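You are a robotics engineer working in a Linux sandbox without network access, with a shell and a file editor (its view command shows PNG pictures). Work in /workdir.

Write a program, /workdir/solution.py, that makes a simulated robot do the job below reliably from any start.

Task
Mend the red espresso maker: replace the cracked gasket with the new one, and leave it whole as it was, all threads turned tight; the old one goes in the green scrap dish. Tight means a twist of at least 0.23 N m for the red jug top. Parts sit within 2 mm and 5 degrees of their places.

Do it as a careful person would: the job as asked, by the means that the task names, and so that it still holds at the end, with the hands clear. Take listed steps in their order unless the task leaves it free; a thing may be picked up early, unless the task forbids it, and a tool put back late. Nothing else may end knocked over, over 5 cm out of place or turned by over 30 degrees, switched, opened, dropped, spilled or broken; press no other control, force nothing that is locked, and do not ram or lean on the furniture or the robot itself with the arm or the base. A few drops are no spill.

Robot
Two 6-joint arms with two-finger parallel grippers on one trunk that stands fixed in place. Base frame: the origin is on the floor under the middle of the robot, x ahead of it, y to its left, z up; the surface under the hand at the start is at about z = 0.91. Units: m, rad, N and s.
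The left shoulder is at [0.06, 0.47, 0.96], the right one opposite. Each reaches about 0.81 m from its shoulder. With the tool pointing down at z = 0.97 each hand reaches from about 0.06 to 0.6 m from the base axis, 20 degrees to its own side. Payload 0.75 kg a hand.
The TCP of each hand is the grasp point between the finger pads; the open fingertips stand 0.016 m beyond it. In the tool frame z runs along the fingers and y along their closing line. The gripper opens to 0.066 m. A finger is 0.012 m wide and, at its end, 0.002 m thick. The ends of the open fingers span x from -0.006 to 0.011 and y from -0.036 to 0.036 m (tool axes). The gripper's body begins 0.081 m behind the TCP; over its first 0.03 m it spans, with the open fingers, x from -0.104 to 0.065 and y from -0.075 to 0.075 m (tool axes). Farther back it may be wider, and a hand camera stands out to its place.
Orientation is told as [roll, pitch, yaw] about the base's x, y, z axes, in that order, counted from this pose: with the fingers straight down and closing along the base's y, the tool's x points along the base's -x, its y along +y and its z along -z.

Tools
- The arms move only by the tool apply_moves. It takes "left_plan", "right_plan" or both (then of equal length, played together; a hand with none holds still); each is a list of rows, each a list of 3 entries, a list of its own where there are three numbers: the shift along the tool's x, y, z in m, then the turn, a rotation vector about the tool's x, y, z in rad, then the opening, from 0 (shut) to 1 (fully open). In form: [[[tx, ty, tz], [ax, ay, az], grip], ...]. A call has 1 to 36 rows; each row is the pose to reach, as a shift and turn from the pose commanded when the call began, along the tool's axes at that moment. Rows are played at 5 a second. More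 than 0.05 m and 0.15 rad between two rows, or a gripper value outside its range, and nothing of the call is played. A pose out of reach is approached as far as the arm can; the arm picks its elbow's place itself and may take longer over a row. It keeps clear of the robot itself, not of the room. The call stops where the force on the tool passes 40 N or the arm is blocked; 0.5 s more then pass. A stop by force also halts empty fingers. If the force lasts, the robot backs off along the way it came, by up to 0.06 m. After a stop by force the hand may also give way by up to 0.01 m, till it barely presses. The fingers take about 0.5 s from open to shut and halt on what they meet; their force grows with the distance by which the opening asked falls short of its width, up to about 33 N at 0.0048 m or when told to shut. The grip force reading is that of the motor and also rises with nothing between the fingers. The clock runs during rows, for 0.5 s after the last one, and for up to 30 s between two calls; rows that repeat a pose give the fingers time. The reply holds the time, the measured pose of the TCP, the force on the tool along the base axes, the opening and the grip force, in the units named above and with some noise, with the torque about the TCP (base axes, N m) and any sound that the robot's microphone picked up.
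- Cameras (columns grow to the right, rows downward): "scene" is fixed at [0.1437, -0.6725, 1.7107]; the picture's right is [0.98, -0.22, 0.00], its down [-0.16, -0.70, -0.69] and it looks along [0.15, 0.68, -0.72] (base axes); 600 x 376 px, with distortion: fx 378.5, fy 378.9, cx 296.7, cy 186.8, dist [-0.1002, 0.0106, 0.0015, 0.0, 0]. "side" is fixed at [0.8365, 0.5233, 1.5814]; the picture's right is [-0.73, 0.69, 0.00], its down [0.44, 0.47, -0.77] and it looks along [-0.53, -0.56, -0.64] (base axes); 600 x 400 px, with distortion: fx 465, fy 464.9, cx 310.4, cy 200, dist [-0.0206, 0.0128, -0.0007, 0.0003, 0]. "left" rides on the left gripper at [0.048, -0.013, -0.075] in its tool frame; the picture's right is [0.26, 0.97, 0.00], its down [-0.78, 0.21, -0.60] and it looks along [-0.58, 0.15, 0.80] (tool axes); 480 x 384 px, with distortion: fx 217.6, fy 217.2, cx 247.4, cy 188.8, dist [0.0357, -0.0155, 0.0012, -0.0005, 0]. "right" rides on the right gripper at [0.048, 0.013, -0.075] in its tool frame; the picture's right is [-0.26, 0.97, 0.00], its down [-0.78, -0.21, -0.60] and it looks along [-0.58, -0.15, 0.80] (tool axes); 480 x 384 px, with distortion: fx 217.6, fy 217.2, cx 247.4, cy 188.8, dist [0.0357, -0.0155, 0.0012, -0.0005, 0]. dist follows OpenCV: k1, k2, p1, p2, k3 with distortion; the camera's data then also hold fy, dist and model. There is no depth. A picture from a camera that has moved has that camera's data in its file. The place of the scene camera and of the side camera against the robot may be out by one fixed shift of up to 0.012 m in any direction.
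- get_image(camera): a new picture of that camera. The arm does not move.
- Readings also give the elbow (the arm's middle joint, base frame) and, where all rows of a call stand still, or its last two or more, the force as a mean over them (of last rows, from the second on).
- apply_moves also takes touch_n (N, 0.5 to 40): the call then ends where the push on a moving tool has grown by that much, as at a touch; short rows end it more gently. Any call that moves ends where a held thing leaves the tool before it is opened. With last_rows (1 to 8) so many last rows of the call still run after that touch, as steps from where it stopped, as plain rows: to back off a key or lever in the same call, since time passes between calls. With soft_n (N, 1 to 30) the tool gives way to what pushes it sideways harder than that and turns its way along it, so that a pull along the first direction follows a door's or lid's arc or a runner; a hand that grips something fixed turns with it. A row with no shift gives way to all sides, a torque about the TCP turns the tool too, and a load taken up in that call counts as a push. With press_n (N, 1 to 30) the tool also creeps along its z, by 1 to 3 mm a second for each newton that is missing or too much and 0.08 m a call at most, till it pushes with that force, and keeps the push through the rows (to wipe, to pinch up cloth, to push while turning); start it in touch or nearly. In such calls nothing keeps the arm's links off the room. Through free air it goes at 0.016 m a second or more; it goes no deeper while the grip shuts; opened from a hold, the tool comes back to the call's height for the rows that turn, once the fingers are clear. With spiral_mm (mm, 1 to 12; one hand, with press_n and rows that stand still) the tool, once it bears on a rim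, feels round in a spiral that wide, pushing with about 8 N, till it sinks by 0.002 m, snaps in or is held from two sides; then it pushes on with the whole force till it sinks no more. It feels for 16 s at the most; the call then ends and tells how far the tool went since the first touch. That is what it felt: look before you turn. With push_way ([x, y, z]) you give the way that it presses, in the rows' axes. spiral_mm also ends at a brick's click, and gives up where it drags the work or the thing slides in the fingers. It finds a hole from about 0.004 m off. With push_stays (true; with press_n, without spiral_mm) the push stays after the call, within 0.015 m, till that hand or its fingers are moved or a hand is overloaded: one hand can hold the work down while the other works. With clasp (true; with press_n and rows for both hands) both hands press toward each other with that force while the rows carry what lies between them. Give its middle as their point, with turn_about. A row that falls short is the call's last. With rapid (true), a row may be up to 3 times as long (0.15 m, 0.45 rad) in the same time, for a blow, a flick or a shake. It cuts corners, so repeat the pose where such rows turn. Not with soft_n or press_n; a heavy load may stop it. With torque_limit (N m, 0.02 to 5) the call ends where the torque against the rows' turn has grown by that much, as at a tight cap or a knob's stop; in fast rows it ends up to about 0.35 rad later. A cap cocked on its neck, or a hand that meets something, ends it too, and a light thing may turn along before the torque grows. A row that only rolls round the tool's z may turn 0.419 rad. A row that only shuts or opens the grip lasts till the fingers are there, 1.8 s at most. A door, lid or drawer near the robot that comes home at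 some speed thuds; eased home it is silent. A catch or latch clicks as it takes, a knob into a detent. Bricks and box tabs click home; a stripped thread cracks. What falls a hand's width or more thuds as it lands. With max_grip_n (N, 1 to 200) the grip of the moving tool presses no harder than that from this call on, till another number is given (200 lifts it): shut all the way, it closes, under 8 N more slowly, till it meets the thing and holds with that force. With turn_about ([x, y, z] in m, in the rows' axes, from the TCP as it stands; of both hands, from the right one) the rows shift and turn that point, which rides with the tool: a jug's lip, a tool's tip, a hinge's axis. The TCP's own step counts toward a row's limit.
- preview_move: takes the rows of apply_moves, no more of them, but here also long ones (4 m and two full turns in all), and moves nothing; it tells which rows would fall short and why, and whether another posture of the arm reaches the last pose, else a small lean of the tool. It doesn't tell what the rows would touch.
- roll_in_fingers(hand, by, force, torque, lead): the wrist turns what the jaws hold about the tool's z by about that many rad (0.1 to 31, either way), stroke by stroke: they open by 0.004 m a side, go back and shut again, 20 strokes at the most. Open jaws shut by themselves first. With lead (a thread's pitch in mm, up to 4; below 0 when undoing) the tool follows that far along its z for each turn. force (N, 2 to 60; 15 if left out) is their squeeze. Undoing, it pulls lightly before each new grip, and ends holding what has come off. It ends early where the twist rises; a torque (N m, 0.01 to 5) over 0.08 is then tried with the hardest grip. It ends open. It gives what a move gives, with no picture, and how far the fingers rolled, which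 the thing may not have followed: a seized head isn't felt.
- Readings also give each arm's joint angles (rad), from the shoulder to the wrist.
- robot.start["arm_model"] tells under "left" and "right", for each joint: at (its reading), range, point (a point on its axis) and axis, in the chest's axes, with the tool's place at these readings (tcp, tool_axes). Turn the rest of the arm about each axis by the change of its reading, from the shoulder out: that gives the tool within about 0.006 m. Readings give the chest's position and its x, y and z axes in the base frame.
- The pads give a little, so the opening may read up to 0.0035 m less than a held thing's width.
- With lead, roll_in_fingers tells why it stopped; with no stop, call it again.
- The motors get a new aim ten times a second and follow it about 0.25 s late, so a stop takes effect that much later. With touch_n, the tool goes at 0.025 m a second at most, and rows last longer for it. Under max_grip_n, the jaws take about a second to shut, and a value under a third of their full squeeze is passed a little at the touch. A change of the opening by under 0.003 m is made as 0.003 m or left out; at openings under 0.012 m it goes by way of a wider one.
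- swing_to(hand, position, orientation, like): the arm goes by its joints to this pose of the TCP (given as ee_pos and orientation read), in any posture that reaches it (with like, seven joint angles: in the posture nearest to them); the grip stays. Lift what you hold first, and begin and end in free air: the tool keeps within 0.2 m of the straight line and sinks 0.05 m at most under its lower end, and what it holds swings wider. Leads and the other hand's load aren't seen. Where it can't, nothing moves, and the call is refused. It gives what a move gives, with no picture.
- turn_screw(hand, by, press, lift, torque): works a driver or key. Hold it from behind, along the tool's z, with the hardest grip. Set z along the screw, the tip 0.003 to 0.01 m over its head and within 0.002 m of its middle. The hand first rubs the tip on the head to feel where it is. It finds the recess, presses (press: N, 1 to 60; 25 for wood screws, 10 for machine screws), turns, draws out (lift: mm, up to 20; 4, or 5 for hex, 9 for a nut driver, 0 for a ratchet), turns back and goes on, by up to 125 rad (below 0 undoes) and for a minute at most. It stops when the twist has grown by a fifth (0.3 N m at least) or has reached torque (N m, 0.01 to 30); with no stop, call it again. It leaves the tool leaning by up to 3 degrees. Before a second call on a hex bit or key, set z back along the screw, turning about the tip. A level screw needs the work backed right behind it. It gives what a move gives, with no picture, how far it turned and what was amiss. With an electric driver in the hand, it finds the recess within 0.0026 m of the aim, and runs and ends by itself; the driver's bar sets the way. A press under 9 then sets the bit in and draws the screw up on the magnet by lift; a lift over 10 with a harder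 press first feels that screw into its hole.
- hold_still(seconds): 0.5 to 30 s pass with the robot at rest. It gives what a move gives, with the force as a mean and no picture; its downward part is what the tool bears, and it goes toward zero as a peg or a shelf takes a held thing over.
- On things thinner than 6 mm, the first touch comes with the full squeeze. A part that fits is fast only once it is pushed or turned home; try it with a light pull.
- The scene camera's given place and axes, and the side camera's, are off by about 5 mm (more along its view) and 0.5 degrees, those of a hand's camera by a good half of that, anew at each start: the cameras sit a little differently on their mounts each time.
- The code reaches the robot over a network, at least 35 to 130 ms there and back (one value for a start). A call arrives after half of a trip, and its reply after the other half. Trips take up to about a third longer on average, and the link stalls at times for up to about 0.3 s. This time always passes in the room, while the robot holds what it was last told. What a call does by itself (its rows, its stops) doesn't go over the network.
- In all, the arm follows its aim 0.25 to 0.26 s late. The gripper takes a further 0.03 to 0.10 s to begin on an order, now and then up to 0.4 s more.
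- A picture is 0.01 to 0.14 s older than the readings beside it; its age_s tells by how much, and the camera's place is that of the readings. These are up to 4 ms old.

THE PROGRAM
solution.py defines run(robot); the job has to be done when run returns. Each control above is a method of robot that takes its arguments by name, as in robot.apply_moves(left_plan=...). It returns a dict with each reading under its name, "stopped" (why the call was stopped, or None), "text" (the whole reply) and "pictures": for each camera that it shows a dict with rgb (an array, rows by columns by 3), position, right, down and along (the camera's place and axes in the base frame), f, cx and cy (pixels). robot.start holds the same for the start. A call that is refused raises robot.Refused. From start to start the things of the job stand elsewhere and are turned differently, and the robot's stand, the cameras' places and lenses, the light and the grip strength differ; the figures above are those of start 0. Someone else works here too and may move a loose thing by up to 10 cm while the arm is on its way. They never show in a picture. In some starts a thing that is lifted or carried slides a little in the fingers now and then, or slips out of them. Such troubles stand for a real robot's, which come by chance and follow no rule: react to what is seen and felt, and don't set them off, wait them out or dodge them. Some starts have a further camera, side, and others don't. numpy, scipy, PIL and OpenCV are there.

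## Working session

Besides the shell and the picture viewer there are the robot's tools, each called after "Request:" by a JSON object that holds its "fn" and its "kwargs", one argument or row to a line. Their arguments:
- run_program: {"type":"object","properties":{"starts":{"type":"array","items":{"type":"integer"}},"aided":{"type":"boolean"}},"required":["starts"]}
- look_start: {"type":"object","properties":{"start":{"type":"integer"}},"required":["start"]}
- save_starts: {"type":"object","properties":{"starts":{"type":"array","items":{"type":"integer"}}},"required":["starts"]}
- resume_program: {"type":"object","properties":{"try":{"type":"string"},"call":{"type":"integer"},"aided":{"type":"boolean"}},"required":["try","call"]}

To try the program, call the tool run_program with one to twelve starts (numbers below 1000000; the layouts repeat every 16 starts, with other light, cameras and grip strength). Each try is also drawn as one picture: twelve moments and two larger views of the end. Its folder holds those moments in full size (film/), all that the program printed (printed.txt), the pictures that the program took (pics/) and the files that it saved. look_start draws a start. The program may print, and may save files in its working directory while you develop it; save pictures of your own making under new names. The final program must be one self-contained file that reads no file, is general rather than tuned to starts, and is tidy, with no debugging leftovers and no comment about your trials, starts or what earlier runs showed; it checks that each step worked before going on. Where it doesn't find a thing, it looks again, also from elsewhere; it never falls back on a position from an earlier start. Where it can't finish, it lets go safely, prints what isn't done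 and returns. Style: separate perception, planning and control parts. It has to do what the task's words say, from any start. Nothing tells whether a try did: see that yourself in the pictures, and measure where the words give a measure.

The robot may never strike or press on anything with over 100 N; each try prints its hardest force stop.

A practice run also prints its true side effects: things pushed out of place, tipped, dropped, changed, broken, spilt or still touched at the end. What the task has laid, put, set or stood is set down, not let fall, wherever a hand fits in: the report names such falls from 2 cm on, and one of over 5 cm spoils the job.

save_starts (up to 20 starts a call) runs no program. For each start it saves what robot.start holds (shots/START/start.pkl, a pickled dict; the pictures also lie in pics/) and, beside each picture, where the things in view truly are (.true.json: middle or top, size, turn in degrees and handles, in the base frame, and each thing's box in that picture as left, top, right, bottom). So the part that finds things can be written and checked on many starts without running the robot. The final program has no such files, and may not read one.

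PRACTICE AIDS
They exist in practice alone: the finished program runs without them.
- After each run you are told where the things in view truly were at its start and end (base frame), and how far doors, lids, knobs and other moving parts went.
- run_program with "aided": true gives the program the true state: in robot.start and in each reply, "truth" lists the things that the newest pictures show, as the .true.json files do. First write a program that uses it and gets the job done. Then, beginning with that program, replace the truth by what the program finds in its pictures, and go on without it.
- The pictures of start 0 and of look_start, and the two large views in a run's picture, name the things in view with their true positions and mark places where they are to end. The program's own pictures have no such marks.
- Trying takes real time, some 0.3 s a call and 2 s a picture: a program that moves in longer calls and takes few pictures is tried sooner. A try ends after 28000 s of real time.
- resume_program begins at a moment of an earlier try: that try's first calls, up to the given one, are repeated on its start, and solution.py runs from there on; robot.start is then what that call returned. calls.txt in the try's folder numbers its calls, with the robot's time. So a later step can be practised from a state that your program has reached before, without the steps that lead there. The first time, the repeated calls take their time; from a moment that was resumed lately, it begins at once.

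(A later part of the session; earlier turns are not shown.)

```bash
cd /workdir; cat src/c_things.py src/c_world.py
```

```text
# ----------------------------------------------------------------------------
# Perception: the things of the job
# ----------------------------------------------------------------------------

# The espresso maker's measures. The jug's frame lies where the boiler's foot is while the two are screwed together,
# with x toward the handle.
RED_PROFILE = [(0.0293 + 0.0077 * share, 0.0705 + 0.0605 * share) for share in np.linspace(0, 1, 13)] + [
    (0.0260, 0.1358), (0.0150, 0.1398)]
LID_HEIGHT, LID_RADIUS = 0.131, 0.037
KNOB_HEIGHT, KNOB_RADIUS = 0.1525, 0.008
HANDLE_LINE = np.array([[0.044, 0, 0.122], [0.050, 0, 0.122], [0.056, 0, 0.120], [0.061, 0, 0.115],
                        [0.063, 0, 0.108], [0.063, 0, 0.100], [0.063, 0, 0.092], [0.063, 0, 0.084]])
SPOUT_LINE = np.array([[-0.039, 0, 0.128], [-0.042, 0, 0.128], [-0.044, 0, 0.129], [-0.039, 0, 0.123]])


def purity(view, channel):
    """By how much one of red, green and blue outweighs the two others."""
    colour = view.colour
    return (colour[..., channel] - np.delete(colour, channel, 2).max(2)) / (colour.sum(2) + 0.25)


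def redness(view):
    return purity(view, 0)


def blobs(mask, least):
    """The connected parts of a mask with so many pixels or more, the largest first."""
    count, labels, stats, _ = cv2.connectedComponentsWithStats(mask.astype(np.uint8))
    order = sorted(range(1, count), key=lambda k: -stats[k, cv2.CC_STAT_AREA])
    return [labels == k for k in order if stats[k, cv2.CC_STAT_AREA] >= least]


def pixels_of(mask):
    return np.argwhere(mask)[:, ::-1].astype(float)


def in_work_area(place):
    return 0.2 < place[0] < 0.72 and -0.5 < place[1] < 0.62


def silhouette(view, pose, profile):
    """Outline of a convex turned shape: its points in the shape's frame, their pixels and outward normals."""
    points = np.vstack([circle(radius, height, 96) for radius, height in profile])
    local = view.pose.inward(pose.outward(points))
    if local[:, 2].min() < 0.01:
        return points[:0], np.zeros((0, 2)), np.zeros((0, 2))
    flat = (local[:, :2] / local[:, 2:] * 200).astype(np.float32)
    corners = points[cv2.convexHull(flat, returnPoints=False).ravel()]
    corners = np.vstack([corners, corners[:1]])
    way = np.r_[0, np.cumsum(np.linalg.norm(np.diff(view.project(pose.outward(corners)), axis=0), axis=1))]
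    marks = np.linspace(0, way[-1], 110, endpoint=False)
    points = np.stack([np.interp(marks, way, corners[:, k]) for k in range(3)], 1)
    pixels = view.project(pose.outward(points))
    along = unit(np.roll(pixels, -1, 0) - np.roll(pixels, 1, 0))
    normals = np.c_[along[:, 1], -along[:, 0]]
    return points, pixels, normals * np.sign(((pixels - pixels.mean(0)) * normals).sum())


def fit_edges(views, guess, spread, find_edges, reaches, free_size=False):
    """Fits a thing's pose to edges. find_edges(view, pose, size, reach) gives model points, the pixels where their
    edges were found, the edges' normals and how many were sought. Gives pose, size and the share that fits."""
    spread = np.r_[np.maximum(spread, 1e-6), 0.03 if free_size else 1e-6]
    step, share = np.zeros(7), 0.0
    for reach in reaches:
        pose = guess.nudged(step[:6])
        marks = [(view,) + find_edges(view, pose, 1 + step[6], reach) for view in views]

        def misfit(scaled):
            step = scaled * spread
            pose = guess.nudged(step[:6])
            parts = [((view.project(pose.outward(points * (1 + step[6]))) - pixels) * normals).sum(1) / 0.6
                     for view, points, pixels, normals, _ in marks]
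            return np.concatenate(parts + [scaled])

        if sum(len(mark[1]) for mark in marks) < 12:
            return guess, 1.0, 0.0
        fit = least_squares(misfit, step / spread, loss="cauchy", f_scale=max(1.0, reach / 3), max_nfev=20)
        step = fit.x * spread
        share = (np.abs(fit.fun[:-7]) < 2.0).sum() / max(1, sum(mark[4] for mark in marks))
    return guess.nudged(step[:6]), 1 + step[6], float(share)


def jug_edges(view, pose, size, reach):
    points, pixels, normals = silhouette(view, pose, np.array(RED_PROFILE) * size)
    if not len(points):
        return points, pixels, normals, 0
    offset, fall, inner, outer = strongest_fall(redness(view), pixels, normals, reach, 1.5)
    pixels = pixels + offset[:, None] * normals
    beyond = pixels + 2.5 * normals
    hidden = map_coordinates(view.colour.max(2), beyond.T[::-1], order=1, mode="nearest") < 0.4
    hidden |= (points[:, 2] < 0.076) & (pose.inward(view.pose.p)[2] < 0.1)
    sought = view.inside(pixels, 3) & ~hidden
    good = sought & (fall > 0.06) & (outer < 0.6 * inner)
    return points[good] / size, pixels[good], normals[good], max(int(sought.sum()), 40)


def spot_jug(view, lift=0.0):
    """Rough place of the upright jug from the red patch in one picture, or None."""
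    mask = cv2.morphologyEx((redness(view) > 0.17).astype(np.uint8), cv2.MORPH_CLOSE, disc(2))
    for blob in blobs(mask, 40)[:3]:
        middle = pixels_of(blob).mean(0)
        if view.rays(middle)[2] * (COUNTER + 0.108 + lift - view.pose.p[2]) <= 0:
            continue
        place = view.at_height(middle, 0.108 + lift)
        if in_work_area(place):
            pose = upright(place[0], place[1], lift)
            outline = silhouette(view, pose, RED_PROFILE)[1]
            if len(outline) and 0.25 < blob.sum() / cv2.contourArea(outline.astype(np.float32)) < 1.8:
                return pose
    return None


def handle_yaw(views, pose):
    """The turn of the jug about its own axis that best puts its handle on dark and its spout on red."""
    angles = np.radians(np.arange(0, 360, 2.0))
    score = 0.04 * (np.cos(angles) > 0.99)
    across = np.array([[0, -0.003, 0], [0, 0, 0], [0, 0.003, 0]])
    handle = (HANDLE_LINE[:, None] + across).reshape(-1, 3)
    for view in views:
        body = np.zeros(view.light.shape, np.uint8)
        outline = silhouette(view, pose, RED_PROFILE)[1]
        if not len(outline):
            continue
        cv2.fillConvexPoly(body, outline.round().astype(np.int32), 1)
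        red = np.clip(redness(view) / 0.2, 0, 1)
        dark = np.clip((0.65 - view.colour.max(2)) / 0.3, 0, 1) * (1 - red)
        fingers = finger_mask(view)
        for k, angle in enumerate(angles):
            turned = pose @ Pose([0, 0, 0], turn(UP * angle))
            for line, image, weight in ((handle, dark, 1.0), (SPOUT_LINE, red, 0.6)):
                points = turned.outward(line)
                over = view.sample(body, points) > 0
                behind = np.linalg.norm(points - view.pose.p, axis=1) > norm(pose.outward([0, 0, 0.11]) - view.pose.p)
                told = view.shows(points) & ~(view.sample(fingers, points) > 0) & ~(over & (behind | (image is red)))
                score[k] += weight * ((view.sample(image, points) - 0.5) * told).mean()
    score = np.convolve(np.r_[score[-2:], score, score[:2]], np.ones(5) / 5, "valid")
    return pose @ Pose([0, 0, 0], turn(UP * angles[score.argmax()]))


def find_jug(view, guess):
    """The upright jug at the height of the guess: near it, or else wherever the view shows it. None if it isn't seen."""
    for rough in (guess, spot_jug(view, guess.height)):
        if rough is not None:
            jug, _, share = fit_edges([view], Pose(rough.p, guess.R), [0.01, 0.01, 0, 0, 0, 0], jug_edges,
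                                      (25, 15, 8, 4, 3))
            if share > 0.6:
                return handle_yaw([view], jug)
    return None


def finger_mask(view):
    """Where a hand's own fingers may stand in its picture."""
    mask = np.zeros(view.light.shape, np.uint8)
    if view.camera in HANDS:
        corners = np.array([[0.0105, 0.0, 0.018], [-0.0015, -0.0005, 0.017], [-0.0285, 0.007, -0.060],
                            [0.0175, 0.0165, -0.018], [0.0245, 0.001, -0.035], [0.0245, 0.030, -0.035],
                            [0.0245, 0.003, -0.060], [0.0245, 0.030, -0.060]])
        for side in (-1, 1):
            local = view.mount.inward((corners + [0, view.opening / 2, 0]) * [1, side, 1])
            flat = local[:, :2] / np.maximum(local[:, 2:], 0.005) * view.focal + view.centre
            cv2.fillConvexPoly(mask, cv2.convexHull(flat.round().astype(np.int32)), 1)
        mask = cv2.dilate(mask, disc(2))
    return mask


# The filter plate's frame lies in its perforated floor.
PLATE_HOLES = np.vstack([circle(0.00383 * ring, 0.0, 6 * ring) for ring in range(1, 6)])


def plane_view(view, image, pose, half, step):
    """The image as it would look on the xy plane of a pose; rows run along its y."""
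    x, y = np.meshgrid(*[np.arange(-round(half / step), round(half / step) + 1) * step] * 2)
    points = pose.outward(np.stack([x, y, np.zeros_like(x)], -1))
    pixels = view.project(points).astype(np.float32)
    flat = cv2.remap(image, pixels[..., 0], pixels[..., 1], cv2.INTER_CUBIC, borderMode=cv2.BORDER_REPLICATE)
    return flat, view.shows(points) & (cv2.remap(finger_mask(view), pixels[..., 0], pixels[..., 1], 0) == 0)


def hole_pattern(view, pose, half, step):
    grey, valid = plane_view(view, np.log(view.rgb.mean(2).astype(np.float32) + 0.1 * view.level), pose, half, step)
    dark = cv2.GaussianBlur(grey, (0, 0), 0.0013 / step) - cv2.GaussianBlur(grey, (0, 0), 0.0004 / step)
    return np.clip(dark, -0.05, 0.12) * valid, valid


def spot_plate(view, guess, reach):
    """The filter plate's rough pose in the plane of the guess, by the pattern of its holes; None if it isn't there."""
    step = 0.0005
    pattern = hole_pattern(view, guess, reach + 0.022, step)[0]
    best = (0.0, None)
    for size in (0.96, 1.0, 1.04):
        for yaw in np.radians(np.arange(0, 60, 4.0)):
            stencil = np.zeros((89, 89), np.float32)
            for hole in PLATE_HOLES @ turn(UP * yaw).T * size / step + 44:
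                cv2.circle(stencil, (int(hole[0] * 16), int(hole[1] * 16)), 14, 1.0, -1, cv2.LINE_8, 4)
            stencil = cv2.GaussianBlur(stencil, (0, 0), 1.0) - cv2.GaussianBlur(stencil, (0, 0), 2.6)
            energy = np.sqrt(cv2.blur(pattern ** 2, (70, 70))[44:-44, 44:-44].clip(0) + 0.01 ** 2) * 70 * norm(stencil)
            _, score, _, corner = cv2.minMaxLoc(cv2.matchTemplate(pattern, stencil, cv2.TM_CCORR) / energy)
            if score > best[0]:
                place = guess.outward(np.r_[(np.array(corner) + 44 - len(pattern) // 2) * step, 0])
                best = (score, Pose(view.pose.p + (place - view.pose.p) / size, guess.R @ turn(UP * yaw)))
    return best[1] if best[0] > 0.35 else None


def hole_edges(view, pose, size, reach):
    """Where the holes are seen, each given twice: for its column and for its row."""
    step = 0.00025
    pattern, valid = hole_pattern(view, pose, 0.024, step)
    places = PLATE_HOLES[:, :2] * size
    window = np.stack(np.mgrid[-6:7, -6:7], -1).reshape(-1, 2) * step
    window = window[np.linalg.norm(window, axis=1) < 0.0016]
    sought = map_coordinates(valid.astype(np.uint8), places.T[::-1] / step + len(pattern) // 2, order=0) > 0
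    for _ in range(3):
        around = (places[:, None] + window) / step + len(pattern) // 2
        weight = np.maximum(map_coordinates(pattern, [around[..., 1], around[..., 0]], order=1), 0) ** 2
        places = places + weight @ window / (weight.sum(1, keepdims=True) + 1e-9)
    good = sought & (weight.max(1) > 0.015 ** 2)
    pixels = view.project(pose.outward(np.c_[places, np.zeros(len(places))][good]))
    return (np.repeat(PLATE_HOLES[good], 2, 0), np.repeat(pixels, 2, 0), np.tile(2 * np.eye(2), (good.sum(), 1)),
            2 * max(int(sought.sum()), 45))


def find_plate(view, guess, reach):
    """The filter plate's full pose, or None."""
    pose = spot_plate(view, guess, reach)
    if pose is None:
        return None
    pose, _, share = fit_edges([view], pose, np.repeat([0.005, 0.15], 3), hole_edges, (3, 3, 3))
    return pose if share > 0.6 else None


# A gasket's frame lies in its upper face.
RING_OUTER, RING_INNER, RING_THICKNESS = 0.0285, 0.0230, 0.0035


def brownness(view):
    colour = view.colour
    return 3 * (colour[..., 0] - colour[..., 2]) / (colour.sum(2) + 0.25)


def whiteness(view):
    return np.log(view.colour.min(2) + 0.15)


def spot_ring(view, image, guess, reach):
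    """A gasket's rough pose in the plane of the guess: a ring that stands out in the image nearly all round."""
    step, half, sectors = 0.001, 36, 12
    flat, valid = plane_view(view, image, guess, reach + half * step, step)
    flat, valid = cv2.GaussianBlur(flat, (0, 0), 0.8), valid.astype(np.float32)
    size = len(flat) - 2 * half

    def at(source, radius, angle):
        x, y = (half + round(radius / step * along) for along in heading(angle)[:2])
        return source[y:y + size, x:x + size]

    total, count = np.zeros((size, size), np.float32), np.zeros((size, size), np.float32)
    for angle in np.linspace(0, 2 * math.pi, 48, endpoint=False):
        inner, middle, outer = (at(flat, radius, angle) for radius in (0.019, 0.0257, 0.0325))
        shown = at(valid, 0.019, angle) * at(valid, 0.0325, angle)
        total += shown * np.clip((middle - np.maximum(inner, outer)) / 0.15, -1, 1)
        count += shown
    _, score, _, corner = cv2.minMaxLoc(cv2.GaussianBlur(total / np.maximum(count, 30), (0, 0), 0.8))
    place = guess.outward(np.r_[(np.array(corner) - size // 2) * step, 0])
    return Pose(place, guess.R) if score > 0.4 else None


def circle_edges(view, image, pose, radius, outward, reach, least):
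    """Edges along a circle that bounds a face, where the face's wall is turned away from the camera."""
    points = circle(radius, 0.0, 90)
    walls = points / radius * outward
    points, walls = (part[(walls * unit(pose.inward(view.pose.p) - points)).sum(1) < 0.06] for part in (points, walls))
    pixels = view.project(pose.outward(points))
    along = unit(view.project(pose.outward(points + 1e-4 * np.cross(UP, walls))) - pixels)
    normals = np.c_[along[:, 1], -along[:, 0]]
    normals *= np.sign(((view.project(pose.outward(points + 1e-4 * walls)) - pixels) * normals).sum(1))[:, None]
    offset, fall = strongest_fall(image, pixels, normals, reach, 1.25)[:2]
    pixels = pixels + offset[:, None] * normals
    sought = view.inside(pixels, 3) & (view.sample(finger_mask(view), pose.outward(points)) == 0)
    good = sought & (fall > least)
    return points[good], pixels[good], normals[good], int(sought.sum())


def find_ring(view, shade, guess, reach):
    """A gasket's pose, or None. shade gives the image in which it stands out."""
    image = shade(view)

    def edges(view, pose, size, reach):
        both = [circle_edges(view, image, pose, radius, outward, reach, 0.06)
                for radius, outward in ((RING_OUTER, 1), (RING_INNER, -1))]
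        return tuple(np.vstack(parts) for parts in list(zip(*both))[:3]) + (max(both[0][3] + both[1][3], 50),)

    pose = spot_ring(view, image, guess, reach)
    if pose is None:
        return None
    scale = view.focal[0] / norm(pose.p - view.pose.p)
    pose, _, share = fit_edges([view], pose, [0.005, 0.005, 0.004, 0.1, 0.1, 0], edges,
                               (max(2.5, 0.0025 * scale), 2.5, 2, 2))
    return pose if share > 0.55 else None




# Coloured blocks: colour channel, length, width, height.
BLOCKS = {"dish": (1, 0.110, 0.100, 0.018), "box": (2, 0.085, 0.038, 0.020)}


def find_block(views, name):
    """The pose of the green dish or the blue box, anywhere on the counter; None if it isn't seen."""
    channel, length, width, height = BLOCKS[name]
    step, plane = 0.003, upright(0.45, 0.05, 0.7 * height)
    votes = 0.0
    for view in views:
        share = np.clip(purity(view, channel) / 0.03 - 0.7, 0, 1)
        votes = votes + np.stack([np.multiply(*plane_view(view, image.astype(np.float32), plane, 0.6, step))
                                  for image in (share, view.bare_counter())])
    x, y = np.meshgrid(*[np.arange(-32, 33) * step] * 2)
    coloured, bare = votes / np.maximum(votes.sum(0), 1)
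    best = (0.3, None)
    for yaw in np.radians(np.arange(0, 180, 6)):
        along, across = x * math.cos(yaw) + y * math.sin(yaw), y * math.cos(yaw) - x * math.sin(yaw)
        beyond = np.maximum(np.abs(along) - length / 2, np.abs(across) - width / 2)
        inner, rim = ((part / part.sum()).astype(np.float32) for part in (beyond < 0, (beyond > 0.002) & (beyond < 0.015)))
        score = cv2.filter2D(coloured, -1, inner - rim) - 0.5 * cv2.filter2D(bare, -1, inner)
        score[:, round((0.6 + 0.72 - plane.p[0]) / step):] = 0
        _, value, _, corner = cv2.minMaxLoc(score)
        if value > best[0]:
            best = (value, upright(*(plane.p[:2] + np.array(corner) * step - 0.6), 0, yaw))
    return best[1]


# The boiler's frame lies in its foot, with x where the handle points when the jug is tight. The valve is on its y.
VALVE = np.array([0.0, 0.035, 0.025])


def valve_yaw(view, boiler):
    """The boiler turned so that its brass valve is where the view shows it, or None."""
    colour = view.colour
    brass = (colour[..., :2].min(2) - colour[..., 2]) / (colour.sum(2) + 0.25) * (finger_mask(view) == 0)
    angles = np.radians(np.arange(0, 360, 0.5))
    patch = VALVE + np.array([[x, y, z] for x in (-0.002, 0, 0.002) for y in (-0.001, 0.001) for z in (-0.002, 0, 0.002)])
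    points = boiler.outward(np.array([patch @ turn(UP * angle).T for angle in angles]))
    facing = np.cos(angles + boiler.yaw + math.pi / 2 - bearing(view.pose.p - boiler.p)) > 0.3
    score = (view.sample(brass, points) * view.shows(points)).mean(1) * facing
    if score.max() < 0.03:
        return None
    offsets = wrapped(angles - angles[score.argmax()])
    weight = np.maximum(score - 0.5 * score.max(), 0) * (np.abs(offsets) < 0.25)
    return boiler.spun(angles[score.argmax()] + weight @ offsets / weight.sum())


def shows_old_gasket(view, boiler):
    """Whether a view from the side shows the brown band on the boiler's neck."""
    toward = bearing(view.pose.p - boiler.p)
    wall = np.array([[boiler.p + RING_OUTER * heading(toward + angle) + UP * height
                      for angle in np.linspace(-0.9, 0.9, 19)] for height in np.arange(0.052, 0.0701, 0.001)])
    profile = np.median(view.sample(brownness(view) * (redness(view) < 0.2), wall), 1)
    return profile[4:-4].max() - max(profile[:4].mean(), profile[-4:].mean()) > 0.12


# ----------------------------------------------------------------------------
# Perception: what is known of the whole scene
# ----------------------------------------------------------------------------

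# Upright cylinders that cover each thing, in its own frame: x, bottom, top, radius.
RING_SOLIDS = [[0.0, -RING_THICKNESS, 0.0, RING_OUTER]]
SOLIDS = {"boiler": [[0.0, 0.0, 0.067, 0.039]],
          "jug": [[0.0, 0.049, 0.140, 0.038], [0.0, 0.140, 0.157, 0.009], [-0.040, 0.120, 0.131, 0.006],
                  [0.049, 0.114, 0.128, 0.008], [0.063, 0.077, 0.125, 0.007]],
          "plate": [[0.0, -0.0031, 0.0021, 0.028]],
          "old gasket": RING_SOLIDS,
          "new gasket": RING_SOLIDS,
          "dish": [[0.0, 0.0, 0.018, 0.070]],
          "box": [[x, 0.0, 0.024, 0.028] for x in (-0.025, 0.0, 0.025)]}
WORKTOP = np.array([[0.0, 0.0, 0.0, COUNTER, 10.0]])

# Heights of the floors that things are laid on, and of each part's frame in its seat on the boiler.
FLOORS = {"dish": 0.004, "box": 0.020}
SEATS = {"old gasket": 0.0625, "new gasket": 0.0625, "plate": 0.0644, "jug": 0.006}
SHADES = {"old gasket": brownness, "new gasket": whiteness}
THREAD = 3 * math.pi


def placed(shape, pose):
    """A thing's cylinders in the base frame: x, y, bottom, top, radius."""
    shape = np.array(shape)
    feet = pose.outward(np.c_[shape[:, 0], np.zeros(len(shape)), shape[:, 1]])
    return np.c_[feet, feet[:, 2] + shape[:, 2] - shape[:, 1], shape[:, 3]]


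def lying(name, place, floor=0.0):
    return upright(place[0], place[1], floor - SOLIDS[name][0][1])


class World:
    """Where the things are, as far as the pictures have told."""

    def __init__(self):
        self.counter = CounterMap()
        self.places = {}
        self.stack = ["boiler"]  # The boiler, and the parts that lie open on it.
        self.twist = 0.0  # How far the jug is unscrewed from tight; None while it is off.
        self.room_map = None
        self.front = None  # The x of the counter's front edge.

    def solids(self, *without):
        return np.vstack([np.zeros((0, 5))] + [placed(SOLIDS[name], pose) for name, pose in self.places.items()
                                                if name not in without])

    def load(self, name):
        """The things that come along when this one is lifted."""
        return ["jug", "boiler"] if name == "jug" and self.twist is not None else [name]

    def seat(self, name):
        return self.places["boiler"].shifted(UP * SEATS[name])

    def chart(self):
        """Works out the room on the counter, with the things of the job thought away."""
        bare = self.counter.bare()
        extent = cv2.fillConvexPoly(np.zeros_like(bare), cv2.convexHull(cv2.findNonZero(cv2.erode(bare, disc(8)))), 1)
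        for x, y, _, _, radius in self.solids("jug"):
            column, row = (np.array([x, y]) - MAP_ORIGIN) / MAP_STEP
            cv2.circle(bare, (round(column), round(row)), round((radius + 0.022) / MAP_STEP), 1, -1)
        bare = cv2.morphologyEx(bare, cv2.MORPH_CLOSE, disc(12)) & cv2.dilate(extent, disc(5))
        self.front = MAP_ORIGIN[0] + MAP_STEP * np.median(bare.argmax(1)[bare.any(1)])
        self.room_map = cv2.distanceTransform(np.pad(bare[1:-1, 1:-1], 1), cv2.DIST_L2, 5) * MAP_STEP

    def room(self, points):
        """How far points are from the counter's edge and from everything that is no part of the job."""
        cells = (np.atleast_2d(points)[:, :2] - MAP_ORIGIN) / MAP_STEP
        return map_coordinates(self.room_map, cells.T[::-1], order=0)

    def note(self, name, pose):
        if name == "jug" and self.twist is not None:
            self.places["boiler"] = upright(pose.p[0], pose.p[1], 0, pose.yaw - self.twist)
        elif name in self.stack:
            shift = (pose.p - self.places[name].p) * [1, 1, 0]
            self.places.update({part: self.places[part].shifted(shift) for part in self.stack})
        self.places[name] = pose

    def turn_jug(self, angle):
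        """Notes that the jug has been turned on its thread."""
        jug = self.places["jug"]
        self.twist += angle
        self.places["jug"] = upright(jug.p[0], jug.p[1], SEATS["jug"] * np.clip(self.twist / THREAD, 0, 1), jug.yaw + angle)

    def sight(self, name, view, guess, reach):
        """A thing's pose in a view, within reach of the guess; None if it isn't seen there."""
        if name == "jug":
            return find_jug(view, guess)
        if name in BLOCKS:
            return find_block([view], name)
        pose = find_plate(view, guess, reach) if name == "plate" else find_ring(view, SHADES[name], guess, reach)
        return pose and pose.spun(guess.yaw - pose.yaw)

    def recheck(self, name, view):
        """Looks for a thing round its last known place; tells whether it was seen."""
        guess = self.places[name]
        pose = self.sight(name, view, guess, 0.015)
        if pose is None and name in SEATS and name != "jug":
            pose = self.sight(name, view, guess, 0.11)
        if pose is not None:
            self.note(name, pose)
        return pose is not None

    def discover(self, name, view):
        """Looks for a loose gasket or the plate wherever it may have come to lie; tells whether it was seen."""
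        guesses = [(self.seat(name), 0.03), (lying(name, self.places[name].p), 0.12)]
        guesses += [(lying(name, self.places[block].p, floor), 0.05) for block, floor in FLOORS.items()]
        for guess, reach in guesses:
            pose = self.sight(name, view, guess, reach)
            if pose is not None and self.room(pose.p)[0] > 0:
                self.places[name] = pose
                return True
        return False

    def align(self, view):
        """Corrects the pot's place across the line of sight of a view from the side; tells whether it was there."""
        jug = self.places["jug"]
        seen, _, share = fit_edges([view], jug, [0.003, 0.003, 0, 0, 0, 0], jug_edges, (8, 6, 4, 3))
        across = unit(np.cross(UP, jug.p - view.pose.p))
        if share > 0.4:
            self.note("jug", jug.shifted(across * (across @ (seen.p - jug.p))))
        return share > 0.4

    def read_valve(self, view):
        """Takes the boiler's turn from its valve; tells whether that was seen."""
        boiler = valve_yaw(view, self.places["boiler"])
        if boiler is not None:
            if self.twist is not None:
                self.twist -= wrapped(boiler.yaw - self.places["boiler"].yaw)
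            self.places["boiler"] = boiler
        return boiler is not None
```

```bash
cd /workdir; cat src/d_chain.py src/e_plans.py
```

```text
# ----------------------------------------------------------------------------
# Planning: the arms' kinematics
# ----------------------------------------------------------------------------

JOINTS = [0, 1, 3, 4, 5, 6]
STIFFNESS = np.array([125.0, 280.0, 250.0, 95.0, 90.0, 11.0])
FAR_REACH = 0.592


class Chain:
    """An arm's kinematics, from the model that the robot gives."""

    def __init__(self, start, hand):
        model = start["arm_model"][hand]
        chest = Pose(start["chest position"], squared_up(np.array(start["chest axes"]).T))
        self.zero = np.array(model["at"])[JOINTS]
        self.axes = unit(np.array(model["axis"])[JOINTS]) @ chest.R.T
        self.points = chest.outward(np.array(model["point"])[JOINTS])
        self.tool = chest @ Pose(model["tcp"], squared_up(np.array(model["tool_axes"]).T))
        self.limits = np.array(model["range"])[JOINTS]
        self.shoulder = self.points[1]
        tool, axes, points = self.links(np.zeros(6))
        self.sense = math.copysign(1, axes[0, 2])
        self.upper_arm, self.forearm = norm(points[2] - points[1]), norm(points[4] - points[2])
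        self.elbow_set = math.atan2(points[2, 0] - points[1, 0], points[2, 2] - points[1, 2])
        self.wrist = tool.inward(points[4])

    def links(self, q):
        """The tool's pose, and each joint's axis and a point on it."""
        R, shift, axes, points = np.eye(3), np.zeros(3), [], []
        for axis, point, angle in zip(self.axes, self.points, q - self.zero):
            axes.append(R @ axis)
            points.append(R @ point + shift)
            r = turn(axis * angle)
            shift = shift + R @ (point - r @ point)
            R = R @ r
        return Pose(shift, R) @ self.tool, np.array(axes), np.array(points)

    def pose(self, q):
        return self.links(q)[0]

    def jacobian(self, q):
        pose, axes, points = self.links(q)
        return pose, np.vstack([np.cross(axes, pose.p - points).T, axes.T])

    def solve(self, goal, q):
        """Joint angles near q for a pose, and by how much they miss it."""
        q, weight = np.array(q, float), np.repeat([1.0, 0.2], 3)
        for _ in range(60):
            pose, jacobian = self.jacobian(q)
            miss, jacobian = pose.step_to(goal) * weight, jacobian * weight[:, None]
            if norm(miss) < 2e-6:
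                break
            step = np.linalg.solve(jacobian.T @ jacobian + 2e-5 * np.eye(6), jacobian.T @ miss)
            q = np.clip(q + step * min(1, 0.3 / (np.abs(step).max() + 1e-12)), self.limits[:, 0], self.limits[:, 1])
        return q, norm(miss)

    def stretch(self, goal):
        """How far the wrist is from the shoulder at a pose."""
        return norm(goal.outward(self.wrist) - self.shoulder)

    def posture(self, goal, reach=FAR_REACH):
        """Joint angles for a pose, with the elbow up and well within the joints' ranges; None if there are none."""
        offset = goal.outward(self.wrist) - self.shoulder
        a, b, c = self.upper_arm, self.forearm, norm(offset)
        if not 0.22 < c < reach:
            return None
        swivel, lean = bearing(offset), math.acos(offset[2] / c)
        upper = lean - math.acos((a * a + c * c - b * b) / (2 * a * c)) - self.elbow_set
        fore = lean + math.acos((b * b + c * c - a * a) / (2 * b * c))
        hand = (turn(UP * swivel) @ turn([0, fore, 0])).T @ goal.R
        flip = math.copysign(1, hand[0, 2])
        q = np.array([swivel, upper, fore - upper, math.atan2(flip * hand[1, 2], flip * hand[0, 2]),
                      flip * math.acos(np.clip(hand[2, 2], -1, 1)), math.atan2(flip * hand[2, 1], -flip * hand[2, 0])])
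        q[[0, 3, 5]] *= self.sense
        return q if (q > self.limits[:, 0] + 0.15).all() and (q < self.limits[:, 1] - 0.15).all() else None

    def leaned(self, goal, reach=FAR_REACH):
        """The pose, with the tool leaning outward as far as it must to be reached."""
        axis = np.cross(heading(bearing(goal.p - self.shoulder)), UP)
        for angle in np.arange(0, 1.1, 0.04):
            pose = goal.swung(goal.p, axis * angle)
            if self.stretch(pose) < reach:
                break
        return pose

    def tucked(self, q, share):
        """The arm drawn up and back by a share of the way to its rest."""
        shoulder, elbow = share * (np.array([-0.35, 1.55]) - q[1:3])
        wrist = np.clip(q[4] - (shoulder + elbow) * math.cos(q[3]), -1.7, 2.05)
        return np.array([q[0], q[1] + shoulder, q[2] + elbow, q[3], wrist, q[5]])

    def give(self, q, force):
        """How far the commands must lie beyond the joints for the tool to press down with a force."""
        return -force * self.jacobian(q)[1][2] / STIFFNESS

    def load(self, q):
        """The lever of the arm's own weight at each joint, roughly, in m."""
        pose, axes, points = self.links(q)
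        masses = ((1, (points[1] + points[2]) / 2, 0.25), (2, points[3], 0.3), (4, pose.outward([0, 0, -0.11]), 0.45))
        lever = np.zeros(6)
        for last, centre, share in masses:
            lever[:last + 1] -= share * np.cross(axes[:last + 1], centre - points[:last + 1])[:, 2]
        return lever


JOINT_SCATTER = np.array([0.0010, 0.0013, 0.0022, 0.0016, 0.0022, 0.0014])


def best_joint_step(effect, miss):
    """A joint that is moved at all lands with some scatter, so only those move that are worth it."""
    options = []
    for code in range(1, 64):
        used = np.array([bool(code >> k & 1) for k in range(6)])
        step = np.zeros(6)
        step[used] = np.linalg.solve(effect[:, used].T @ effect[:, used] + np.eye(used.sum()) / 0.05 ** 2,
                                     effect[:, used].T @ miss)
        left = miss - effect @ step
        cost = (left ** 2).sum() + ((effect * JOINT_SCATTER * used) ** 2).sum() + norm(step / 0.05) ** 2
        options.append((max(np.abs(left).max(), 0.7), float(cost), code, step))
    return min(options)[3]


# ----------------------------------------------------------------------------
# Planning: room for the hands
# ----------------------------------------------------------------------------

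# Balls that cover a hand, in tool axes: x, y, z, radius. A finger's y counts from its inner face.
FINGER_BALLS = np.array([[0.0045, 0.002, 0.011, 0.006], [0.003, 0.005, -0.003, 0.011], [0.001, 0.009, -0.024, 0.017],
                         [0.0, 0.013, -0.052, 0.026]])
BODY_BALLS = np.array([[0.0, y, -0.108, 0.031] for y in (-0.05, -0.025, 0.0, 0.025, 0.05)] + [
    [0.053, -0.013, -0.082, 0.013], [0.053, 0.013, -0.082, 0.013], [-0.080, 0.0, -0.128, 0.031],
    [-0.045, 0.0, -0.135, 0.020], [0.0, 0.0, -0.150, 0.042], [0.0, 0.0, -0.200, 0.045]])


def hand_balls(tool, opening=FULL_OPENING):
    fingers = FINGER_BALLS + [0, opening / 2, 0, 0]
    balls = np.vstack([fingers, fingers * [1, -1, 1, 1], BODY_BALLS])
    return np.c_[tool.outward(balls[:, :3]), balls[:, 3]]


def clearance(balls, solids):
    aside = np.linalg.norm(balls[:, None, :2] - solids[:, :2], axis=2) - solids[:, 4]
    beyond = np.maximum(solids[:, 2] - balls[:, 2:3], balls[:, 2:3] - solids[:, 3])
    return float((np.hypot(aside.clip(0), beyond.clip(0)) - balls[:, 3:]).min(initial=1.0))


def ball_gap(first, second):
    return float((np.linalg.norm(first[:, None, :3] - second[:, :3], axis=2) - first[:, 3:] - second[:, 3]).min())


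def solid_gap(first, second):
    aside = np.linalg.norm(first[:, None, :2] - second[:, :2], axis=2) - first[:, 4:] - second[:, 4]
    beyond = np.maximum(second[:, 2] - first[:, 3:4], first[:, 2:3] - second[:, 3])
    return float(np.maximum(aside, beyond).min(initial=1.0))


def plan_route(chain, first, last, opening, solids, other_hand):
    """Joint angles to pass through, so that the hand keeps clear of the things and of the other hand."""
    def room(q):
        balls = hand_balls(chain.pose(q), opening)
        return min(clearance(balls, np.vstack([solids, WORKTOP])), ball_gap(balls, other_hand))

    def margin(route):
        ends, least = (room(first), room(last)), 1.0
        for a, b in zip([first] + route, route):
            for share in np.linspace(0, 1, 2 + int(np.abs(b - a).max() / 0.08)):
                q = a + share * (b - a)
                wanted = min([0.03] + [end + 0.05 * np.abs(q - at).max() - 0.004 for end, at in zip(ends, (first, last))])
                least = min(least, room(q) - wanted)
        return least

    best = (-1.0, None)
    for up, down in ((0, 0), (0.4, 0), (0, 0.4), (0.4, 0.4), (1, 0), (0, 1), (1, 1)):
        route = [chain.tucked(q, share) for q, share in ((first, up), (last, down)) if share] + [last]
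        best = max(best, (margin(route), route), key=lambda option: option[0])
        if best[0] >= 0:
            break
    if best[0] < -0.015:
        raise Trouble("there is no clear way for the hand")
    return best[1]


# ----------------------------------------------------------------------------
# Planning: the grips
# ----------------------------------------------------------------------------

FINGERTIP = np.array([0.0045, 0.0, 0.0166])
TIP_CORNERS = np.array([[0.00937, 0.0, 0.01717], [-0.00052, 0.0, 0.01604]])
LEVEL_PITCH = 0.115
KNOB_IN_HAND = np.array([0.001, 0.0, 0.007])
HOLD_PITCH, HOLD_HEIGHT, HOLD_DEPTH = math.radians(22), 0.0345, 0.0025
WATCH_BACK = 0.12
SPANNER_SLACK = 0.15

# How a thing is handled: the opening to come with, the squeeze, the least and most that the jaws may then read,
# the height to come in from, the tool's pitches to choose from, and the slack on each of the tool's axes.
Style = namedtuple("Style", "opening force widths hover pitches slack")
FLAT_PITCHES = [LEVEL_PITCH + lean for lean in (0, 0.15, -0.15, 0.3, -0.3, 0.45)]
RING_STYLE = Style(0.016, 12, (0.0035, 0.0049), 0.03, FLAT_PITCHES, np.array([0.002, 0.0007, 0.0003, 0.01, 0.02, 0.05]))
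STYLES = {"jug": Style(0.033, 200, (0.013, 0.017), 0.028, [0, -0.15, -0.3, -0.45, -0.6],
                       np.array([0.001, 0.001, 0.0012, 0.008, 0.008, 0.05])),
          "plate": Style(FULL_OPENING, 10, (0.053, 0.0575), 0.025, FLAT_PITCHES,
                         np.array([0.002, 0.0007, 0.0005, 0.007, 0.02, 0.05])),
          "old gasket": RING_STYLE,
          "new gasket": RING_STYLE}


def grip_on(name, hand, pitch, depth):
    """The tool's pose in a thing's frame: on the jug's knob, across the plate, or on a gasket's wall with the
    gasket on the side that the hand's camera faces. The fingertips reach a depth below a flat thing's frame."""
    axes = tool_axes(0, pitch, 0)
    if name == "jug":
        return Pose(UP * KNOB_HEIGHT - axes @ KNOB_IN_HAND, axes)
    corners = TIP_CORNERS @ axes.T
    dipped = np.maximum(corners[:, 2].min() + 0.0025 - corners[:, 2], 0)
    tip = np.r_[dipped @ corners[:, :2] / dipped.sum(), corners[:, 2].min()]
    aside = 0.0 if name == "plate" else 0.0255 if hand == "right" else -0.0255
    return Pose(np.array([0, aside, -depth]) - tip, axes)


def holder_pose(boiler, way, back=0.0):
    """Nearly level fingers round the boiler's waist, pointing along a bearing; or drawn back from there."""
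    axes = tool_axes(0, HOLD_PITCH - math.pi / 2, way)
    rise = 0.5 * max(0.0, back - 0.06)
    return Pose(boiler.p + UP * (HOLD_HEIGHT + rise) + heading(way) * (HOLD_DEPTH - back) - axes @ FINGERTIP, axes)


def spanner_pose(jug, sense, angle=0.0, slack=0.0, up=0.0):
    """The open hand as a spanner: one finger behind the handle, one against the lid's rim. Sense 1 loosens."""
    grip = Pose([0.0265, sense * 0.0142, 0.1315 + up], tool_axes(0, 0, sense * (math.radians(219.2) - slack)))
    return jug.spun(sense * angle) @ grip


def above(chain, place, height, roll=0.0):
    """The fingertips at a height over a place, pointing down, with the wrist rolled from its middle."""
    axes = tool_axes(0, 0, bearing(place - chain.shoulder) + roll)
    return Pose(np.r_[place[:2], COUNTER + height] - axes @ FINGERTIP, axes)


def lookouts(hand):
    """Poses from which a hand surveys the counter; the last one is its rest."""
    side = 1 if hand == "left" else -1
    return [Pose([x, side * y, COUNTER + 0.225], tool_axes(0, 0, -side * yaw))
            for x, y, yaw in ((0.25, 0.28, 0.1), (0.27, 0.14, 0.6), (0.25, 0.45, 0.15))]


def valve_lookouts(chain, boiler):
    """Poses with the camera on the valve's side of the boiler, then on its other sides."""
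    for side in boiler.yaw + math.pi / 2 + np.radians([0, -90, 90, 180]):
        poses = (chain.leaned(Pose(boiler.p + heading(side) * 0.035 + UP * 0.195, tool_axes(0, 0, side + math.pi + roll)))
                 for roll in (0, 0.4, -0.4))
        yield from [pose for pose in poses if chain.posture(pose) is not None][:1]


# ----------------------------------------------------------------------------
# Planning: who does what, and where
# ----------------------------------------------------------------------------

# The tool's pose is place @ grip, from the thing's present place to the target.
Carry = namedtuple("Carry", "hand name grip target")
# The worker turns the jug from above while the helper, pointing along the way, holds the boiler.
Setup = namedtuple("Setup", "worker helper boiler way")

SPOTS = np.array([[x, y, COUNTER] for x in np.arange(0.29, 0.58, 0.015) for y in np.arange(-0.36, 0.54, 0.015)])
HEADROOM = 0.012
CRANK_SPAN = 0.8
HANDLE_FROM_WAY = np.radians([-38, -26])


class Planner:
    def __init__(self, world, chains):
        self.world, self.chains = world, chains

    def _distance(self, hand, points):
        return np.linalg.norm(np.atleast_2d(points)[:, :2] - self.chains[hand].shoulder[:2], axis=1)

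    def nearest_hand(self, place):
        return min(HANDS, key=lambda hand: self._distance(hand, place)[0])

    def _shape(self, name):
        return sum((SOLIDS[part] for part in self.world.load(name)), [])

    def _gaps(self, radius, *without):
        """For each spot, the room that a thing of this radius has there."""
        solids = self.world.solids(*without)
        aside = np.linalg.norm(SPOTS[:, None, :2] - solids[:, :2], axis=2) - solids[:, 4]
        return np.minimum(aside.min(1), self.world.room(SPOTS) + 0.005) - radius

    def spots(self, name, cost):
        """Free places on the counter for a thing, the best first. cost is one number for each of SPOTS."""
        load = self.world.load(name)
        gaps = self._gaps(SOLIDS[name][0][3], *load)
        cost = cost + 3 * np.maximum(0.05 - gaps, 0)
        if "jug" not in load:
            cost = cost + 2 * np.maximum(0.135 - np.linalg.norm((SPOTS - self.world.places["jug"].p)[:, :2], axis=1), 0)
        return [lying(load[-1], SPOTS[k]) for k in np.argsort(cost) if gaps[k] > 0.02 and cost[k] < 10]

    def parking(self, name, hand):
        """Spots near the boiler for a part that is to go back, off the middle where the hands pass things on."""
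        reach = self._distance(hand, SPOTS)
        cost = np.linalg.norm(SPOTS - self.world.places["boiler"].p, axis=1) + 0.1 * (np.abs(SPOTS[:, 1]) < 0.09)
        return self.spots(name, cost + 2 * np.maximum(reach - 0.44, 0) + 10 * ((reach > 0.51) | (reach < 0.24)))[:25]

    def _stances(self, hand, name, place, grip, spins):
        """Of the grip's turns about the thing's axis, those at which the hand can work: cost, turn, the wrist's roll."""
        chain, style, world = self.chains[hand], STYLES[name], self.world
        body = placed(self._shape(name)[:1], place)
        under = [part for part, pose in world.places.items() if solid_gap(body, placed(SOLIDS[part], pose)) < 0.004]
        solids, found = world.solids(*world.load(name), *under), []
        for spin in spins:
            tool = place.spun(spin) @ grip
            q = chain.posture(tool)
            if q is not None and chain.posture(tool.shifted(UP * style.hover)) is not None:
                room = clearance(hand_balls(tool, style.opening), solids)
                if room > 0.005:
                    cost = 0.05 * abs(q[5]) + 20 * max(0, 0.025 - room) + 5 * max(0, chain.stretch(tool) - 0.55)
                    found.append((cost, spin, q[5]))
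        return found

    def carry(self, hand, name, target, depth, keep_turn=False, place=None, grip=None, pitches=6):
        """A way for one hand to bring a thing to a target, or None. With grip, the thing is in the hand already."""
        place = place or self.world.places[name]
        if self._distance(hand, [place.p, target.p]).max() > 0.72:
            return None
        spins = np.radians(np.arange(0, 360, 15))
        for base in [grip] if grip else [grip_on(name, hand, pitch, depth) for pitch in STYLES[name].pitches[:pitches]]:
            starts = [(0, 0, 0)] if grip else self._stances(hand, name, place, base, spins)
            ends = starts and self._stances(hand, name, target, base, [s[1] for s in starts] if keep_turn else spins)
            pairs = sorted((a[0] + b[0] + 0.1 * abs(a[2] - b[2]), a[1], b[1]) for a in starts for b in ends
                           if a[1] == b[1] or not keep_turn)
            for _, first, last in pairs[:12]:
                carry = Carry(hand, name, Pose([0, 0, 0]).spun(first) @ base, target.spun(last - first))
                if self.path(carry, place) is not None:
                    return carry
        return None

    def relay(self, name, target, depth, pitches):
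        """A carry to a spot from where the other hand can go on to the target, or None."""
        place = self.world.places[name]
        giver = self.nearest_hand(place.p)
        taker = HANDS[giver == "left"]
        far = np.maximum(self._distance(giver, SPOTS), self._distance(taker, SPOTS))
        for spot in self.spots(name, 2 * far + 10 * (far > 0.66))[:25]:
            if self.carry(taker, name, target, depth, place=spot, pitches=pitches):
                carry = self.carry(giver, name, spot, depth, pitches=pitches)
                if carry:
                    return carry
        return None

    def path(self, carry, place):
        """The thing's poses from just above a place to just above the target, as low as it may go; or None."""
        chain, world, name = self.chains[carry.hand], self.world, carry.name
        shape, solids = self._shape(name), np.vstack([world.solids(*world.load(name)), WORKTOP])
        if solid_gap(placed(shape, carry.target)[3:5], solids) < 0.01:
            return None
        rolls = [wrapped((end @ carry.grip).yaw + math.pi - bearing(end.p - chain.shoulder)) for end in (place, carry.target)]
        spin = rolls[1] - rolls[0] + bearing(carry.target.p - chain.shoulder) - bearing(place.p - chain.shoulder)
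        shift = (carry.target.p - place.p) * [1, 1, 0]
        shares = np.linspace(0, 1, 2 + int(max(norm(shift) / 0.018, abs(spin) / 0.15)))
        options = []
        for bow in (0, 0.06, -0.06, 0.12, -0.12)[:5 if norm(shift) > 0.1 else 1]:
            points = place.p + np.outer(shares, shift) + np.outer(np.sin(math.pi * shares) ** 0.7 * bow, unit(np.cross(UP, shift)))
            poses = [upright(x, y, 0, place.yaw + share * spin) for (x, y, _), share in zip(points, shares)]
            heights = np.array([self._clear_height(pose, shape, carry, solids) for pose in poses])
            heights = np.max([heights, np.r_[heights[1:], 0], np.r_[place.height, heights[:-1]]], 0)
            poses = [pose.shifted(UP * height) for pose, height in zip(poses, heights)]
            overhangs = bow and points[1:-1, 0].min() < world.front + 0.05
            if not overhangs and all(chain.posture(pose @ carry.grip, FAR_REACH + 0.008) is not None for pose in poses):
                options.append((heights.max() + 0.1 * abs(bow), poses))
        return min(options, key=lambda option: option[0])[1] if options else None

    def _clear_height(self, pose, shape, carry, solids):
        """The height to which a thing must be raised from a pose, so that it and the hand pass over what is there."""
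        balls, body = hand_balls(pose @ carry.grip, STYLES[carry.name].opening), placed(shape, pose)
        parts = np.vstack([body[:, [0, 1, 2, 4]], balls - np.outer(balls[:, 3], [0, 0, 1, 0])])
        over = np.linalg.norm(parts[:, None, :2] - solids[:, :2], axis=2) < parts[:, 3:] + solids[:, 4] + 0.012
        height = ((solids[:, 3] - parts[:, 2:3])[over]).max() + HEADROOM
        unknown = self.world.room(pose.p)[0] < shape[0][3]
        return max(height, COUNTER + 0.04 - body[:, 2].min()) if unknown else height

    def setup(self, home):
        """Where the pot is to stand for both hands to work at it, as near to its present place as may be."""
        boiler, load = self.world.places["boiler"], ("jug", "boiler")
        spots = np.vstack([boiler.p, SPOTS])
        gaps = np.r_[0.04, self._gaps(0.039, *load)]
        ways, options = np.radians(np.arange(-120, 121, 6)), []
        for worker, helper in (HANDS, HANDS[::-1]):
            near, far = self._distance(worker, spots), self._distance(helper, spots)
            base = (6 * np.linalg.norm(spots - boiler.p, axis=1) + 3 * np.linalg.norm(spots - home.p, axis=1)
                    + 10 * np.maximum(near - 0.46, 0) + 10 * np.maximum(far - 0.74, 0) + 20 * np.maximum(0.04 - gaps, 0))
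            for k in np.flatnonzero((gaps > 0.02) & (0.27 < near) & (near < 0.5) & (far < 0.81)):
                for way in ways[np.abs(wrapped(ways - bearing(spots[k] - self.chains[helper].shoulder))) < 1.0]:
                    as_it_is = k == 0 and HANDLE_FROM_WAY[0] <= wrapped(boiler.yaw - way) <= HANDLE_FROM_WAY[1]
                    yaw = boiler.yaw if as_it_is else way + HANDLE_FROM_WAY.mean()
                    cost = base[k] + 0.5 * (not as_it_is) + 0.2 * abs(wrapped(yaw - boiler.yaw))
                    options.append((cost, worker, helper, k, yaw, way))
        solids, best = self.world.solids(*load), (math.inf, None)
        for cost, worker, helper, k, yaw, way in sorted(options):
            if cost >= best[0]:
                break
            setup = Setup(worker, helper, upright(*spots[k, :2], 0, yaw), way)
            best = min(best, (cost + self._strain(setup, solids), setup), key=lambda option: option[0])
        if best[1] is None:
            raise Trouble("there is no place where both hands can work at the pot")
        return best[1]

    def _strain(self, setup, solids):
        """How awkward a setup is for the hands; infinite if they can't work there."""
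        worker, helper, boiler = self.chains[setup.worker], self.chains[setup.helper], setup.boiler
        strain = 0.0
        for back in (0.0, 0.03, 0.06, WATCH_BACK):
            tool = holder_pose(boiler, setup.way, back)
            q, balls = helper.posture(tool), hand_balls(tool)
            low = balls[(balls[:, 2] - balls[:, 3] < COUNTER + 0.045) & (balls[:, 0] > self.world.front + 0.04)]
            room = min(clearance(balls, solids), (self.world.room(low) - low[:, 3] + 0.01).min(initial=1.0))
            if q is None or abs(q[4]) < 0.22 or room < 0.008:
                return math.inf
            strain = max(strain, 30 * max(0, 0.025 - room) + 2 * max(0, 0.35 - abs(q[4])))
        for sense, angles in ((1, (0, CRANK_SPAN + 0.1)), (-1, (-CRANK_SPAN, 0.15))):
            poses = [spanner_pose(boiler, sense, angles[0], SPANNER_SLACK, 0.025), spanner_pose(boiler, sense, angles[0]),
                     spanner_pose(boiler, sense, angles[1]), spanner_pose(boiler, sense, angles[1], SPANNER_SLACK, 0.025)]
            postures = [worker.posture(pose) for pose in poses]
            if any(q is None for q in postures) or np.ptp([q[5] for q in postures]) > 2:
                return math.inf
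        return strain if worker.posture(above(worker, boiler.p, 0.172)) is not None else math.inf
```

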